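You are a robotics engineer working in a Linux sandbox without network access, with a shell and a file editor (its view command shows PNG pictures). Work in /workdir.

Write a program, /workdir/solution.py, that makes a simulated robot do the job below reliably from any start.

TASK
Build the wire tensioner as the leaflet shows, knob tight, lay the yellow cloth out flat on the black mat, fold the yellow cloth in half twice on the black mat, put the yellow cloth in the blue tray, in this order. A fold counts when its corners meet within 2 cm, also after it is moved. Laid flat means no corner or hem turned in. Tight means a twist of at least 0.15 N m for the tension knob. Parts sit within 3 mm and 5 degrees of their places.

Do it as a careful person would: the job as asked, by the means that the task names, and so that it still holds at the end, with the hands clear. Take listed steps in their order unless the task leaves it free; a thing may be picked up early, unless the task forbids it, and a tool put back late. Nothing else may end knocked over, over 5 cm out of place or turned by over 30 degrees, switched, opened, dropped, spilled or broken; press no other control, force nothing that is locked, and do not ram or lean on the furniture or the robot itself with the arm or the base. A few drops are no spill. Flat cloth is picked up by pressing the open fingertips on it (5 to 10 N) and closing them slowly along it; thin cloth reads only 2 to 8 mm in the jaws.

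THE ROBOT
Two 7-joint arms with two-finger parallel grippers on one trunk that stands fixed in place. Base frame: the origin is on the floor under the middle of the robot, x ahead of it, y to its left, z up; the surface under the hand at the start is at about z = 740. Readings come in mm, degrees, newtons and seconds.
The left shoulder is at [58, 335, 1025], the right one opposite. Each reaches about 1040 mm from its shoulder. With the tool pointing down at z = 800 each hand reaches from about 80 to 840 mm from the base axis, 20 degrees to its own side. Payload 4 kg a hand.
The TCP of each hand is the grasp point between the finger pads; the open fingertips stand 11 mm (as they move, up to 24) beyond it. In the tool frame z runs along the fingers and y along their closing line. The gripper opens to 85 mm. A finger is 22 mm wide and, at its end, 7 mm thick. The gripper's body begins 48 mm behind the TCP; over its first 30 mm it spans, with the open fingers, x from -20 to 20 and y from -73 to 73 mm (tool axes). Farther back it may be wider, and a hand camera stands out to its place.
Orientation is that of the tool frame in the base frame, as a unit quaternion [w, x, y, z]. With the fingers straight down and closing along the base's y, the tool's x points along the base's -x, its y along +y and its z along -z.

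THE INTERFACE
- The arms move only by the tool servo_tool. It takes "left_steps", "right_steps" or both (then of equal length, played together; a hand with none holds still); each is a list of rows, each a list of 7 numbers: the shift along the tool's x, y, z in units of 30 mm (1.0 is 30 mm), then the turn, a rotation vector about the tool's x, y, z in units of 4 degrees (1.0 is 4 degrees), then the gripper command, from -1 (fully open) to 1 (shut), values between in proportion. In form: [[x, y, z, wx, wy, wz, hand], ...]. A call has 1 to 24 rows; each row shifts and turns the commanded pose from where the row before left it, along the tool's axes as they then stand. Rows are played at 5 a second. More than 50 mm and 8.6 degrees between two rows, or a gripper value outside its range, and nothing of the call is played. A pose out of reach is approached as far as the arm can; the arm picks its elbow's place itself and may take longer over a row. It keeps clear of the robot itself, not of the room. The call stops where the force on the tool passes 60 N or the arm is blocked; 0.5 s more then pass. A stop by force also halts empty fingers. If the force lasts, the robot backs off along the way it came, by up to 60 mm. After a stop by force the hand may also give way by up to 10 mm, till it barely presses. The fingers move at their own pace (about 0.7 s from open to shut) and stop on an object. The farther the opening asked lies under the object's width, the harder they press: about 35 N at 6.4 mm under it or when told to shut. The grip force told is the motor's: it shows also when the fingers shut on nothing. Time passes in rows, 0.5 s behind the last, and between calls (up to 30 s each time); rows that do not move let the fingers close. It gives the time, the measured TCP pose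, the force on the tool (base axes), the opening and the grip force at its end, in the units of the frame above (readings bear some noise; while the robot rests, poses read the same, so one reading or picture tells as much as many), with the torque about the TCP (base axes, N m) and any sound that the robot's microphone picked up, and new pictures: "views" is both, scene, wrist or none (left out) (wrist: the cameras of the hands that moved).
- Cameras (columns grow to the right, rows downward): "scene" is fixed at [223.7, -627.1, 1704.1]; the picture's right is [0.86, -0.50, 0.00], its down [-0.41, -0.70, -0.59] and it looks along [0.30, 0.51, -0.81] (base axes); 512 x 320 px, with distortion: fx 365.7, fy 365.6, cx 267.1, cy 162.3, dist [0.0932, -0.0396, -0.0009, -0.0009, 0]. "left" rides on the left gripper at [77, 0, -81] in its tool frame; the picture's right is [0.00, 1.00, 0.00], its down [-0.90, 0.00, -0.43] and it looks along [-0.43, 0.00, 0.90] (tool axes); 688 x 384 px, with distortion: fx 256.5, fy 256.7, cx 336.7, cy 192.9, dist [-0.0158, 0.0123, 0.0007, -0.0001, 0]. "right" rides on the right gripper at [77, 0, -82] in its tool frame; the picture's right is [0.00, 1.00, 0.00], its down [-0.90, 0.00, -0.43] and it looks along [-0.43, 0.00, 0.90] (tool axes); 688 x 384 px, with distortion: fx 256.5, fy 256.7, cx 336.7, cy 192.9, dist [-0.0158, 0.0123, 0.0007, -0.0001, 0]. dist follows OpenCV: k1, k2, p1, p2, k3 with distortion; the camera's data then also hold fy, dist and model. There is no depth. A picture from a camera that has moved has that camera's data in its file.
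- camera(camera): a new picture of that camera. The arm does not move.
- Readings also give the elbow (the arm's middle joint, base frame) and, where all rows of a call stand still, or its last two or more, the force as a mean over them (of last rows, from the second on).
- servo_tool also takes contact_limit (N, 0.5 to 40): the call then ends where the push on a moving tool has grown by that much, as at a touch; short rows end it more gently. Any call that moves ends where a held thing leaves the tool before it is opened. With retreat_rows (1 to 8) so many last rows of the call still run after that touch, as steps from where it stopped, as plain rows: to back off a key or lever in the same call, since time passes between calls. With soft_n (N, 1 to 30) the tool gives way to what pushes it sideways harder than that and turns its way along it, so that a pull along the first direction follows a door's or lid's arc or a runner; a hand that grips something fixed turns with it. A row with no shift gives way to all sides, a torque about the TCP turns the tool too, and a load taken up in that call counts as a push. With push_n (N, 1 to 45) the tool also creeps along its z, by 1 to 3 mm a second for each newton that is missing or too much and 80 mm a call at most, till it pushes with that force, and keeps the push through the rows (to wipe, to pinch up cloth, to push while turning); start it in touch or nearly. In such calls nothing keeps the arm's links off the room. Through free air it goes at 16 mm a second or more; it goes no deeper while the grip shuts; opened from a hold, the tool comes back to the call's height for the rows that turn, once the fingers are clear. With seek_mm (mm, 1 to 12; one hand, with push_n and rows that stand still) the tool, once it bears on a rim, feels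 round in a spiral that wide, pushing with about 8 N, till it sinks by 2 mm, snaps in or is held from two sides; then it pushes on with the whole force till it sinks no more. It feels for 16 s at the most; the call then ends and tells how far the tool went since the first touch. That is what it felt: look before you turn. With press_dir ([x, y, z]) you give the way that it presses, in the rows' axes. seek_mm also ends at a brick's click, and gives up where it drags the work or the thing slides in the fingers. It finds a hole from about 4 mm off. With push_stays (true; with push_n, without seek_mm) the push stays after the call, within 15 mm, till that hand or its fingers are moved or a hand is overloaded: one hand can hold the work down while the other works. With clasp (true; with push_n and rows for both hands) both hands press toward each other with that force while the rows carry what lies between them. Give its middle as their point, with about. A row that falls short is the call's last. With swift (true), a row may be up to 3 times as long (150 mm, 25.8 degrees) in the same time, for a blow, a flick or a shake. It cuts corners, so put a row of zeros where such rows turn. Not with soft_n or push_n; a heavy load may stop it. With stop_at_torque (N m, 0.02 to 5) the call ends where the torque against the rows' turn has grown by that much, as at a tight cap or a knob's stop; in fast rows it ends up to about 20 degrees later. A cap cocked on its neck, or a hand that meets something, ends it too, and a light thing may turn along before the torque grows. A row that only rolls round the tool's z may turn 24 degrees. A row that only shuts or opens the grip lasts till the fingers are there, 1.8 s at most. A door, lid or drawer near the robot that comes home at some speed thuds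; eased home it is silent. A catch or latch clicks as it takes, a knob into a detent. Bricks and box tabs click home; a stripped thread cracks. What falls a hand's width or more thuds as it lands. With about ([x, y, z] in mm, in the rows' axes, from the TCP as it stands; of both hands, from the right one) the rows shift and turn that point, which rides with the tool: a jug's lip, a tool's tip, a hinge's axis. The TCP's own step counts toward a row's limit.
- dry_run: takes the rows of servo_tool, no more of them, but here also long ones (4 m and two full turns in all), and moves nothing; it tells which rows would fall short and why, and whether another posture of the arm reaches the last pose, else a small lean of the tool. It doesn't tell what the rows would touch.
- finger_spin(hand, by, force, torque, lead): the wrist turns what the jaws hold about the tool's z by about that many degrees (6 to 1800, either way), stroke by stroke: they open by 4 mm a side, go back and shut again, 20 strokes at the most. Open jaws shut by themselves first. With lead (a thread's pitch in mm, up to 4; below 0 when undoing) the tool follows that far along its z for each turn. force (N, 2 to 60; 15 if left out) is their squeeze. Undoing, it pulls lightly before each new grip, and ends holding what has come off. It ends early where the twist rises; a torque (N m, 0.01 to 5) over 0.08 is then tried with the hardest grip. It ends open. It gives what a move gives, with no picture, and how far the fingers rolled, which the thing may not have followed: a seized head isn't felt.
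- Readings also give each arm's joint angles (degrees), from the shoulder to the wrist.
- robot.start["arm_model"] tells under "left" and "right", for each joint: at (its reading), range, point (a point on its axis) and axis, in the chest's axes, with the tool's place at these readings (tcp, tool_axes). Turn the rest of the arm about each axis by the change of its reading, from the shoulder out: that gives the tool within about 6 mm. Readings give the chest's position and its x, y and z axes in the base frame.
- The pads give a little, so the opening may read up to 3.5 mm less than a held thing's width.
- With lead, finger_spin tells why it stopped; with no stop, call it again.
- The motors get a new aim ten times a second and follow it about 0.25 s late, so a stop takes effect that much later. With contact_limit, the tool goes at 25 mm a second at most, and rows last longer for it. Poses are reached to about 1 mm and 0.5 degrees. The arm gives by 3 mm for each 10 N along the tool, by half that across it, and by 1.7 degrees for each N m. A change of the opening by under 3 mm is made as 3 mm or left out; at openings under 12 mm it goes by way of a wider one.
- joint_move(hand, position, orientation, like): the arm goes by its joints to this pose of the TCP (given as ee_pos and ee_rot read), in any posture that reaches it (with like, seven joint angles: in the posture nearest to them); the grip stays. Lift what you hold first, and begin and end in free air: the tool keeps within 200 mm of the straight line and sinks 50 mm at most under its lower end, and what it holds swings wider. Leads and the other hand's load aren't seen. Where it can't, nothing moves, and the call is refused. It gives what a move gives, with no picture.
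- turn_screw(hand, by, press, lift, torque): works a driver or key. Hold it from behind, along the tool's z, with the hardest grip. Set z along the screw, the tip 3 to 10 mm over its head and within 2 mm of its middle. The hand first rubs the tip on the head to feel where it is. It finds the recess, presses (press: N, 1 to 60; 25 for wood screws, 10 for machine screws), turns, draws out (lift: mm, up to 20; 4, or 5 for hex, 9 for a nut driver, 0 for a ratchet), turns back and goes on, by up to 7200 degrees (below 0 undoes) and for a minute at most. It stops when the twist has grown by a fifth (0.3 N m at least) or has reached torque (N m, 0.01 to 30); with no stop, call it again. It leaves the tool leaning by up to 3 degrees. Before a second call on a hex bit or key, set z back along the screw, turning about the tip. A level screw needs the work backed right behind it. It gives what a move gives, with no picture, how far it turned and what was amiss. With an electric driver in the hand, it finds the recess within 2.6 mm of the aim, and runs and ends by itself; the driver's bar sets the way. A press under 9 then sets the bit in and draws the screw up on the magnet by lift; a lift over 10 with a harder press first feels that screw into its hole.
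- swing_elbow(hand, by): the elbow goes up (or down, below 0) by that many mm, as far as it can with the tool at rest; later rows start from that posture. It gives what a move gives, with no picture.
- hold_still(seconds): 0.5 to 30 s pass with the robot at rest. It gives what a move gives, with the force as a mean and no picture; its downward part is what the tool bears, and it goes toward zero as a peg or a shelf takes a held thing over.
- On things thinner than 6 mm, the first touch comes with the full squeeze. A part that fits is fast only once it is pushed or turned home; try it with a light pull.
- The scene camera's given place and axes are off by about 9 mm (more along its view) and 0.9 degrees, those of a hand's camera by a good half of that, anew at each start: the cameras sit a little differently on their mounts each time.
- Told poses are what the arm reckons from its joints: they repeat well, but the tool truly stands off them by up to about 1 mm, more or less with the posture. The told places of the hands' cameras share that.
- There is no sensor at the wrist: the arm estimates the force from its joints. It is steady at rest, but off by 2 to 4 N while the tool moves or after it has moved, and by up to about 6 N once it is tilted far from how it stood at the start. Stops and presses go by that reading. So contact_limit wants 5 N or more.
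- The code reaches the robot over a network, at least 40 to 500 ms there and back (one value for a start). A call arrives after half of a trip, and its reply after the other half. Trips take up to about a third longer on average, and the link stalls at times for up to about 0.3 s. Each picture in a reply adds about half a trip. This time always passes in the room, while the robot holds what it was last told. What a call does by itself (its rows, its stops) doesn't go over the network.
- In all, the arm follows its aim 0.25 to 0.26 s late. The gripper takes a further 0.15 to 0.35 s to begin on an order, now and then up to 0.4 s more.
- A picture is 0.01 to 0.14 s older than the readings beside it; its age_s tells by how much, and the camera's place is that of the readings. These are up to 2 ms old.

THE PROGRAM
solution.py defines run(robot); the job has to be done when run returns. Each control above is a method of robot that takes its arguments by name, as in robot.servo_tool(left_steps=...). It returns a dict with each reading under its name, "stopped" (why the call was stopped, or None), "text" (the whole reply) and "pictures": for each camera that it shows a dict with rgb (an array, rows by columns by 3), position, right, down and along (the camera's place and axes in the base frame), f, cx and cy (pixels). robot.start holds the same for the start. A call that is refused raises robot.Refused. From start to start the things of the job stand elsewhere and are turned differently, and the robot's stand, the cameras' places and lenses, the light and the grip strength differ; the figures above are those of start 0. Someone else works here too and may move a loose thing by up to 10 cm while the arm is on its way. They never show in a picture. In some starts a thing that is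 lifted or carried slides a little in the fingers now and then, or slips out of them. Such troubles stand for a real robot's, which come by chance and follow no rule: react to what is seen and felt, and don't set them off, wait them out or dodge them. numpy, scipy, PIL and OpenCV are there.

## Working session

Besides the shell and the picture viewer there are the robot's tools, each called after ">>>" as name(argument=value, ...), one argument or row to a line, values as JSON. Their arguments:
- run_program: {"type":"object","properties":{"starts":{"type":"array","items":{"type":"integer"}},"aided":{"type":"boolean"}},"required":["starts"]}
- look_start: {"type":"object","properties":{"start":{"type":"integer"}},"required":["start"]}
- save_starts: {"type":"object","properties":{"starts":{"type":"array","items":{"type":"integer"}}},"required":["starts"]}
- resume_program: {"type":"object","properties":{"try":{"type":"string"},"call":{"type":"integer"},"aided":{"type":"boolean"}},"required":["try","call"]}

Start 0 reads:
time_s: 0.0
left_ee_pos: [470.8, 270.7, 1049.4]
left_ee_rot: [0.0, 0.0, 1.0, 0.0]
left_force: [0.0, 0.0, 0.0]
left_ft_torque: [0.0, 0.0, 0.0]
left_finger_gap: 85.1
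left_gripper_force: 0.1
left_joint angles: [-25.8, 21.4, -48.5, 87.1, 16.2, 78.8, 156.2]
left_elbow: [191.0, 402.0, 1417.9]
right_ee_pos: [440.3, -132.0, 1096.7]
right_ee_rot: [0.0, 0.0, 1.0, 0.0]
right_force: [0.0, 0.0, 0.0]
right_ft_torque: [0.0, 0.0, 0.0]
right_finger_gap: 85.1
right_gripper_force: 0.0
right_joint angles: [4.0, 19.1, -34.1, 77.4, 10.6, 86.6, 142.8]
right_elbow: [195.2, -327.2, 1422.9]
chest position: [-0.1, 0.2, 1024.6]
chest axes: [[1.0, -0.0002, 0.0], [0.0002, 1.0, 0.0], [0.0, 0.0, 1.0]]
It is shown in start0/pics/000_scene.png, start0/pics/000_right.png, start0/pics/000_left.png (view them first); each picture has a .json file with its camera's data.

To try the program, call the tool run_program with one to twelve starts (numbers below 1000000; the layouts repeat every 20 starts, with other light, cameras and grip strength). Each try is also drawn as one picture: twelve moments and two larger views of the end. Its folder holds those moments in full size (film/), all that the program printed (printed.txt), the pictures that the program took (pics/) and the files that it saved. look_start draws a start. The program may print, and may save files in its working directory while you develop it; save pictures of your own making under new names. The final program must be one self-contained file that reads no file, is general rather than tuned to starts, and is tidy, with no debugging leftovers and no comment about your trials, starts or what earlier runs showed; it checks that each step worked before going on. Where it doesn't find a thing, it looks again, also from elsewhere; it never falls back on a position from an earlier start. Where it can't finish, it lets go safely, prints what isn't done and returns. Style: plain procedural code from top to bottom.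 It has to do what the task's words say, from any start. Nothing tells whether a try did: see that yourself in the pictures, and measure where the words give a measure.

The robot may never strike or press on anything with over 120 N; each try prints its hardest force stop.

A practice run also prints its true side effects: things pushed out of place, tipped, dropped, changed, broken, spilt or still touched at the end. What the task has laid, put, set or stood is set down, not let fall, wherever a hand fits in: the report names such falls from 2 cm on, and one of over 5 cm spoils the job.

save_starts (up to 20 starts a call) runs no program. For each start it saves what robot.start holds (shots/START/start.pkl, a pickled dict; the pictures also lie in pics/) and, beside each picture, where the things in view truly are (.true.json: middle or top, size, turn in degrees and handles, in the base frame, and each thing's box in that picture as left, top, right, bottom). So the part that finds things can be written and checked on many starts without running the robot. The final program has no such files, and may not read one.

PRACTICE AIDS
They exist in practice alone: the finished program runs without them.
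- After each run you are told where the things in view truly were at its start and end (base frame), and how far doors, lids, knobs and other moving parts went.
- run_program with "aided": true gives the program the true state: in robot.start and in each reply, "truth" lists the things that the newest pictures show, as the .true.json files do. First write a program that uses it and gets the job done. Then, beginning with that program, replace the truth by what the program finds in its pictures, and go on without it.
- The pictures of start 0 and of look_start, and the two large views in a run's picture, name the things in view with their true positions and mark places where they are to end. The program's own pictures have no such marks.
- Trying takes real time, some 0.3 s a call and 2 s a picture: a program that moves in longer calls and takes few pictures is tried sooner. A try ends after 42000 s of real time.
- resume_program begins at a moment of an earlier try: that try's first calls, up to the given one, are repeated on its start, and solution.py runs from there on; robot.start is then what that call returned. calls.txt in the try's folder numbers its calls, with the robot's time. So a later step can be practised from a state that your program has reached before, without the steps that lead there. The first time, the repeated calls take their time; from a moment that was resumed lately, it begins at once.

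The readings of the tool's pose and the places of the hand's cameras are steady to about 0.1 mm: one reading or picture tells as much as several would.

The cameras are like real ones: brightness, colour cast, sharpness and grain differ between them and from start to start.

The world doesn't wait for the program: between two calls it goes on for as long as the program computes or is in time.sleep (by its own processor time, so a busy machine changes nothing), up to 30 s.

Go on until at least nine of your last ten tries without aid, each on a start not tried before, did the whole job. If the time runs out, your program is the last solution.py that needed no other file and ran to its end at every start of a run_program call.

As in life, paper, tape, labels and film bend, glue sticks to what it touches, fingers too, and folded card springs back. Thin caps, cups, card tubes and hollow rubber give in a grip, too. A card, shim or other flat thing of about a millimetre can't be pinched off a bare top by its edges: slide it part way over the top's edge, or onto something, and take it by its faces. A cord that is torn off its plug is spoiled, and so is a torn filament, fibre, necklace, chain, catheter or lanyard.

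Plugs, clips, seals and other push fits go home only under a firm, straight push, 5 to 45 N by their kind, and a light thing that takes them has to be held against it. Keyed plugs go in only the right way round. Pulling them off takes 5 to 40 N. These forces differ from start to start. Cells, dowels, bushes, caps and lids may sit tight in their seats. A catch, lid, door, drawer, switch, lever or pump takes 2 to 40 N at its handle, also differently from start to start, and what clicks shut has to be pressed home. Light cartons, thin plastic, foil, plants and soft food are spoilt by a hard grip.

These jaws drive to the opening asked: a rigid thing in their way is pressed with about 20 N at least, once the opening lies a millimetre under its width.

```bash
cd /workdir && ls -laR . | head -60 && cat start0/pics/*.json | head -150; nproc; free -g; python3 -c "import sys, numpy, scipy, cv2, PIL; print(sys.version, numpy.__version__, scipy.__version__, cv2.__version__, PIL.__version__)"
```

```text
.:
total 16
drwxr-xr-x  4 agent agent 4096 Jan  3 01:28 .
drwxr-xr-x 22 root  root  4096 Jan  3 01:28 ..
drwxr-xr-x  2 agent agent 4096 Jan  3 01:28 pics
drwxr-xr-x  3 agent agent 4096 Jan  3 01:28 start0

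./pics:
total 8
drwxr-xr-x 2 agent agent 4096 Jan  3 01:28 .
drwxr-xr-x 4 agent agent 4096 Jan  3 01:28 ..

./start0:
total 12
drwxr-xr-x 3 agent agent 4096 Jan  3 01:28 .
drwxr-xr-x 4 agent agent 4096 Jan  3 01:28 ..
drwxr-xr-x 2 agent agent 4096 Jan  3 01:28 pics

./start0/pics:
total 948
drwxr-xr-x 2 agent agent   4096 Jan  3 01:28 .
drwxr-xr-x 3 agent agent   4096 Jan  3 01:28 ..
-rw-r--r-- 1 agent agent    267 Jan  1  1970 000_left.json
-rw-r--r-- 1 agent agent 322702 Jan  1  1970 000_left.png
-rw-r--r-- 1 agent agent    271 Jan  1  1970 000_right.json
-rw-r--r-- 1 agent agent 362997 Jan  1  1970 000_right.png
-rw-r--r-- 1 agent agent    275 Jan  1  1970 000_scene.json
-rw-r--r-- 1 agent agent 260874 Jan  1  1970 000_scene.png
{"position": [392.8, 270.4, 1130.7], "right": [0.0017, 1.0, 0.0009], "down": [0.9028, -0.002, 0.43], "along": [0.43, 0.0001, -0.9028], "f": 256.5, "cx": 336.7, "cy": 192.9, "fy": 256.7, "dist": [-0.0158, 0.0123, 0.0007, -0.0001, 0], "model": "radial", "age_s": 0.041}{"position": [362.0, -131.8, 1177.9], "right": [0.0009, 1.0, 0.0011], "down": [0.903, -0.0012, 0.4296], "along": [0.4296, 0.0006, -0.903], "f": 256.5, "cx": 336.7, "cy": 192.9, "fy": 256.7, "dist": [-0.0158, 0.0123, 0.0007, -0.0001, 0], "model": "radial", "age_s": 0.046}{"position": [223.7, -627.1, 1704.1], "right": [0.8638, -0.5038, 0.0], "down": [-0.4081, -0.6997, -0.5864], "along": [0.2954, 0.5065, -0.81], "f": 365.7, "cx": 267.1, "cy": 162.3, "fy": 365.6, "dist": [0.0932, -0.0396, -0.0009, -0.0009, 0], "model": "radial", "age_s": 0.109}2
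               total        used        free      shared  buff/cache   available
Mem:               3           0           3           0           0           3
Swap:              0           0           0
3.13.15 (main, Aug  5 2026, 12:25:43) [GCC 15.3.0] 2.3.5 1.16.1 4.12.0 12.3.0
```

View /workdir/start0/pics/000_scene.png

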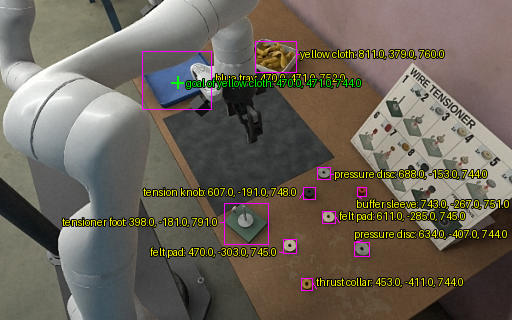

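View /workdir/start0/pics/000_right.png

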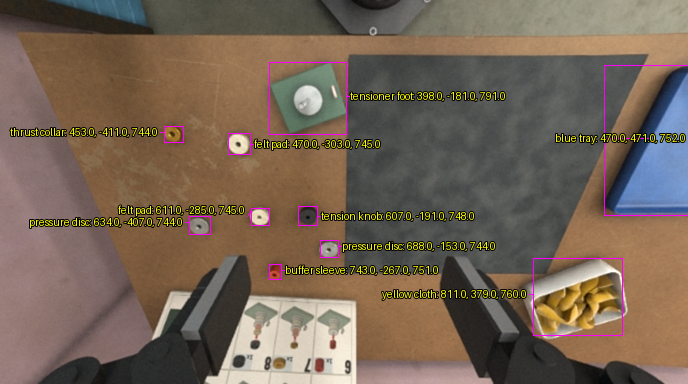

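View /workdir/start0/pics/000_left.png

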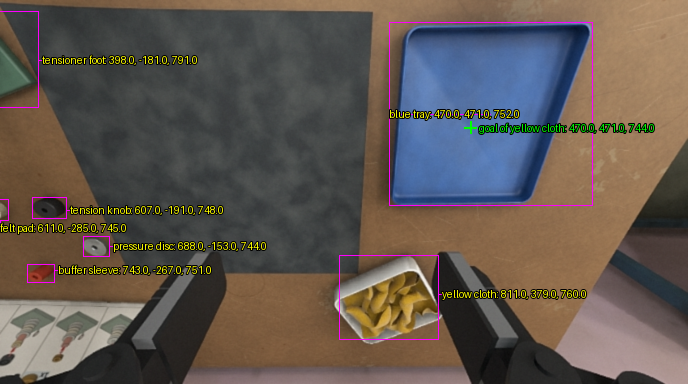

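>>> save_starts(
  starts=[0,1,2,3,4,5,6,7,8,9,10,11,12,13,14,15,16,17,18,19],
)

```text
shots/0: start.pkl, pics/000_scene.true.json, pics/000_right.true.json, pics/000_left.true.json
shots/1: start.pkl, pics/000_scene.true.json, pics/000_right.true.json, pics/000_left.true.json
shots/2: start.pkl, pics/000_scene.true.json, pics/000_right.true.json, pics/000_left.true.json
shots/3: start.pkl, pics/000_scene.true.json, pics/000_right.true.json, pics/000_left.true.json
shots/4: start.pkl, pics/000_scene.true.json, pics/000_right.true.json, pics/000_left.true.json
shots/5: start.pkl, pics/000_scene.true.json, pics/000_right.true.json, pics/000_left.true.json
shots/6: start.pkl, pics/000_scene.true.json, pics/000_right.true.json, pics/000_left.true.json
shots/7: start.pkl, pics/000_scene.true.json, pics/000_right.true.json, pics/000_left.true.json
shots/8: start.pkl, pics/000_scene.true.json, pics/000_right.true.json, pics/000_left.true.json
shots/9: start.pkl, pics/000_scene.true.json, pics/000_right.true.json, pics/000_left.true.json
shots/10: start.pkl, pics/000_scene.true.json, pics/000_right.true.json, pics/000_left.true.json
shots/11: start.pkl, pics/000_scene.true.json, pics/000_right.true.json, pics/000_left.true.json
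shots/12: start.pkl, pics/000_scene.true.json, pics/000_right.true.json, pics/000_left.true.json
shots/13: start.pkl, pics/000_scene.true.json, pics/000_right.true.json, pics/000_left.true.json
shots/14: start.pkl, pics/000_scene.true.json, pics/000_right.true.json, pics/000_left.true.json
shots/15: start.pkl, pics/000_scene.true.json, pics/000_right.true.json, pics/000_left.true.json
shots/16: start.pkl, pics/000_scene.true.json, pics/000_right.true.json, pics/000_left.true.json
shots/17: start.pkl, pics/000_scene.true.json, pics/000_right.true.json, pics/000_left.true.json
shots/18: start.pkl, pics/000_scene.true.json, pics/000_right.true.json, pics/000_left.true.json
shots/19: start.pkl, pics/000_scene.true.json, pics/000_right.true.json, pics/000_left.true.json
```

```bash
cd /workdir && ls -R shots/0; cat shots/0/pics/000_scene.true.json; echo; python3 -c "
import pickle
s=pickle.load(open('shots/0/start.pkl','rb'))
for k,v in s.items():
    if k=='pictures':
        for c,p in v.items(): print(c,{a:(b if a!='rgb' else b.shape) for a,b in p.items()})
    else: print(k,':',v)
"
```

```text
shots/0:
pics
start.pkl

shots/0/pics:
000_left.json
000_left.png
000_left.true.json
000_right.json
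000_right.png
000_right.true.json
000_scene.json
000_scene.png
000_scene.true.json
{"time_s": 0.0, "things": [{"name": "tensioner foot", "centre": [398.0, -181.0, 791.0], "size": [100.0, 80.0, 103.0], "yaw": -71.0, "tilt": 0, "foot_top_z": [740.0, 843.0], "box": [224, 203, 268, 244]}, {"name": "pressure disc", "centre": [688.0, -153.0, 744.0], "size": [38.0, 38.0, 8.0], "yaw": 79.0, "tilt": 0, "foot_top_z": [740.0, 748.0], "box": [317, 167, 330, 179]}, {"name": "felt pad", "centre": [470.0, -303.0, 745.0], "size": [34.0, 34.0, 10.0], "yaw": 131.0, "tilt": 0, "foot_top_z": [740.0, 750.0], "box": [283, 239, 296, 253]}, {"name": "felt pad", "centre": [611.0, -285.0, 745.0], "size": [34.0, 34.0, 10.0], "yaw": 156.0, "tilt": 0, "foot_top_z": [740.0, 750.0], "box": [322, 211, 335, 223]}, {"name": "pressure disc", "centre": [634.0, -407.0, 744.0], "size": [38.0, 38.0, 8.0], "yaw": 159.0, "tilt": 0, "foot_top_z": [740.0, 748.0], "box": [354, 242, 369, 256]}, {"name": "buffer sleeve", "centre": [743.0, -267.0, 751.0], "size": [22.0, 21.0, 22.0], "yaw": 164.0, "tilt": 0, "foot_top_z": [740.0, 762.0], "box": [357, 187, 366, 196]}, {"name": "thrust collar", "centre": [453.0, -411.0, 744.0], "size": [26.0, 26.0, 9.0], "yaw": 44.0, "tilt": 0, "foot_top_z": [740.0, 749.0], "box": [301, 278, 312, 290]}, {"name": "tension knob", "centre": [607.0, -191.0, 748.0], "size": [34.0, 32.0, 16.0], "yaw": -126.0, "tilt": 0, "foot_top_z": [740.0, 756.0], "box": [303, 187, 315, 199]}, {"name": "yellow cloth", "centre": [811.0, 379.0, 760.0], "corners": [[903.0, 348.0, 746.0], [818.0, 478.0, 759.0], [708.0, 413.0, 745.0], [786.0, 278.0, 758.0]], "top_z": 798.0, "own_corners": [[813.0, 460.0, 781.0], [708.0, 413.0, 745.0], [788.0, 282.0, 776.0], [894.0, 334.0, 745.0]], "lies_open": 0.25, "box": [255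, 41, 296, 72]}, {"name": "black mat", "top": [545.0, 100.0, 742.0], "size": [440.0, 420.0], "yaw": -90.0}, {"name": "tray", "top": [470.0, 471.0, 744.0], "size": [214.0, 234.0], "yaw": -89.0}, {"name": "blue tray", "centre": [470.0, 471.0, 752.0], "size": [220.0, 240.0, 25.0], "yaw": -89.0, "tilt": 0, "foot_top_z": [740.0, 765.0], "box": [142, 51, 211, 109]}]}
stopped : None
text : time_s: 0.0
left_ee_pos: [470.8, 270.7, 1049.4]
left_ee_rot: [0.0, 0.0, 1.0, 0.0]
left_force: [0.0, 0.0, 0.0]
left_ft_torque: [0.0, 0.0, 0.0]
left_finger_gap: 85.1
left_gripper_force: 0.1
left_joint angles: [-25.8, 21.4, -48.5, 87.1, 16.2, 78.8, 156.2]
left_elbow: [191.0, 402.0, 1417.9]
right_ee_pos: [440.3, -132.0, 1096.7]
right_ee_rot: [0.0, 0.0, 1.0, 0.0]
right_force: [0.0, 0.0, 0.0]
right_ft_torque: [0.0, 0.0, 0.0]
right_finger_gap: 85.1
right_gripper_force: 0.0
right_joint angles: [4.0, 19.1, -34.1, 77.4, 10.6, 86.6, 142.8]
right_elbow: [195.2, -327.2, 1422.9]
chest position: [-0.1, 0.2, 1024.6]
chest axes: [[1.0, -0.0002, 0.0], [0.0002, 1.0, 0.0], [0.0, 0.0, 1.0]]
time_s : 0.0
left_ee_pos : [470.8, 270.7, 1049.4]
left_ee_rot : [0.0, 0.0, 1.0, 0.0]
left_force : [0.0, 0.0, 0.0]
left_ft_torque : [0.0, 0.0, 0.0]
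left_finger_gap : 85.1
left_gripper_force : 0.1
left_joint angles : [-25.8, 21.4, -48.5, 87.1, 16.2, 78.8, 156.2]
left_elbow : [191.0, 402.0, 1417.9]
right_ee_pos : [440.3, -132.0, 1096.7]
right_ee_rot : [0.0, 0.0, 1.0, 0.0]
right_force : [0.0, 0.0, 0.0]
right_ft_torque : [0.0, 0.0, 0.0]
right_finger_gap : 85.1
right_gripper_force : 0.0
right_joint angles : [4.0, 19.1, -34.1, 77.4, 10.6, 86.6, 142.8]
right_elbow : [195.2, -327.2, 1422.9]
chest position : [-0.1, 0.2, 1024.6]
chest axes : [[1.0, -0.0002, 0.0], [0.0002, 1.0, 0.0], [0.0, 0.0, 1.0]]
scene {'position': array([ 223.7, -627.1, 1704.1]), 'right': array([ 0.8638, -0.5038,  0.    ]), 'down': array([-0.4081, -0.6997, -0.5864]), 'along': array([ 0.2954,  0.5065, -0.81  ]), 'f': 365.7, 'cx': 267.1, 'cy': 162.3, 'fy': 365.6, 'dist': array([ 0.0932, -0.0396, -0.0009, -0.0009,  0.    ]), 'model': 'radial', 'age_s': 0.109, 'rgb': (320, 512, 3)}
right {'position': array([ 362. , -131.8, 1177.9]), 'right': array([9.0e-04, 1.0e+00, 1.1e-03]), 'down': array([ 0.903 , -0.0012,  0.4296]), 'along': array([ 4.296e-01,  6.000e-04, -9.030e-01]), 'f': 256.5, 'cx': 336.7, 'cy': 192.9, 'fy': 256.7, 'dist': array([-0.0158,  0.0123,  0.0007, -0.0001,  0.    ]), 'model': 'radial', 'age_s': 0.046, 'rgb': (384, 688, 3)}
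left {'position': array([ 392.8,  270.4, 1130.7]), 'right': array([1.7e-03, 1.0e+00, 9.0e-04]), 'down': array([ 0.9028, -0.002 ,  0.43  ]), 'along': array([ 4.300e-01,  1.000e-04, -9.028e-01]), 'f': 256.5, 'cx': 336.7, 'cy': 192.9, 'fy': 256.7, 'dist': array([-0.0158,  0.0123,  0.0007, -0.0001,  0.    ]), 'model': 'radial', 'age_s': 0.041, 'rgb': (384, 688, 3)}
arm_model : {'left': {'at': [-25.83, 21.42, -48.5, 87.06, 16.18, 78.81, 156.18], 'range': [[-175.0, 175.0], [-126.0, 126.0], [-175.0, 175.0], [2.0, 145.0], [-175.0, 175.0], [-117.0, 117.0], [-175.0, 175.0]], 'point': [[60.0, 330.0, -128.4], [57.7, 334.8, 0.0], [124.0, 374.0, 195.9], [191.0, 401.8, 393.5], [375.9, 313.3, 354.8], [470.8, 271.2, 334.2], [470.8, 271.0, 166.8]], 'axis': [[0.0, 0.0, -1.0], [-0.4356, 0.9001, 0.0], [0.3287, 0.1591, 0.931], [0.3389, 0.9002, -0.2735], [0.8972, -0.3967, -0.1939], [0.4044, 0.9146, -0.0001], [0.0001, -0.0002, -1.0]], 'slides': [False, False, False, False, False, False, False], 'tcp': [470.8, 270.9, 24.7], 'tool_axes': [[-1.0, 0.0005, -0.0001], [0.0005, 1.0, -0.0002], [0.0001, -0.0002, -1.0]]}, 'right': {'at': [3.99, 19.14, -34.12, 77.44, 10.6, 86.62, 142.75], 'range': [[-175.0, 175.0], [-126.0, 126.0], [-175.0, 175.0], [2.0, 145.0], [-175.0, 175.0], [-117.0, 117.0], [-175.0, 175.0]], 'point': [[60.0, -330.0, -128.4], [60.4, -335.4, 0.0], [129.6, -336.9, 198.8], [194.7, -327.1, 398.7], [356.5, -196.1, 387.5], [440.6, -131.9, 381.2], [440.4, -131.8, 213.7]], 'axis': [[0.0, 0.0, 1.0], [-0.0696, 0.9976, 0.0], [-0.327, -0.0228, -0.9447], [-0.5863, 0.789, 0.1839], [-0.7945, -0.6043, 0.0595], [-0.6054, 0.796, 0.0002], [0.0005, 0.0001, 1.0]], 'slides': [False, False, False, False, False, False, False], 'tcp': [440.3, -131.9, 71.7], 'tool_axes': [[-1.0, -0.0001, 0.0005], [-0.0001, 1.0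, -0.0001], [-0.0005, -0.0001, -1.0]]}}
```

```bash
cd /workdir && mkdir -p tmp && python3 -c "
import pickle, numpy as np, cv2
for cam in ['scene','left','right']:
    ims=[pickle.load(open(f'shots/{i}/start.pkl','rb'))['pictures'][cam]['rgb'] for i in range(20)]
    for j,im in enumerate(ims):
        im=np.ascontiguousarray(im); ims[j]=im; cv2.putText(im,str(j),(5,20),0,0.7,(255,255,0),2)
    if cam=='scene':
        m=np.vstack([np.hstack(ims[r*4:r*4+4]) for r in range(5)])
        cv2.imwrite(f'tmp/all_{cam}.png',m[...,::-1])
    else:
        for h in range(2):
            sub=ims[h*10:h*10+10]+[np.zeros_like(ims[0])]*2
            m=np.vstack([np.hstack(sub[r*3:r*3+3]) for r in range(4)])
            cv2.imwrite(f'tmp/all_{cam}{h}.png',m[...,::-1])
"
```

```text
(no output)
```

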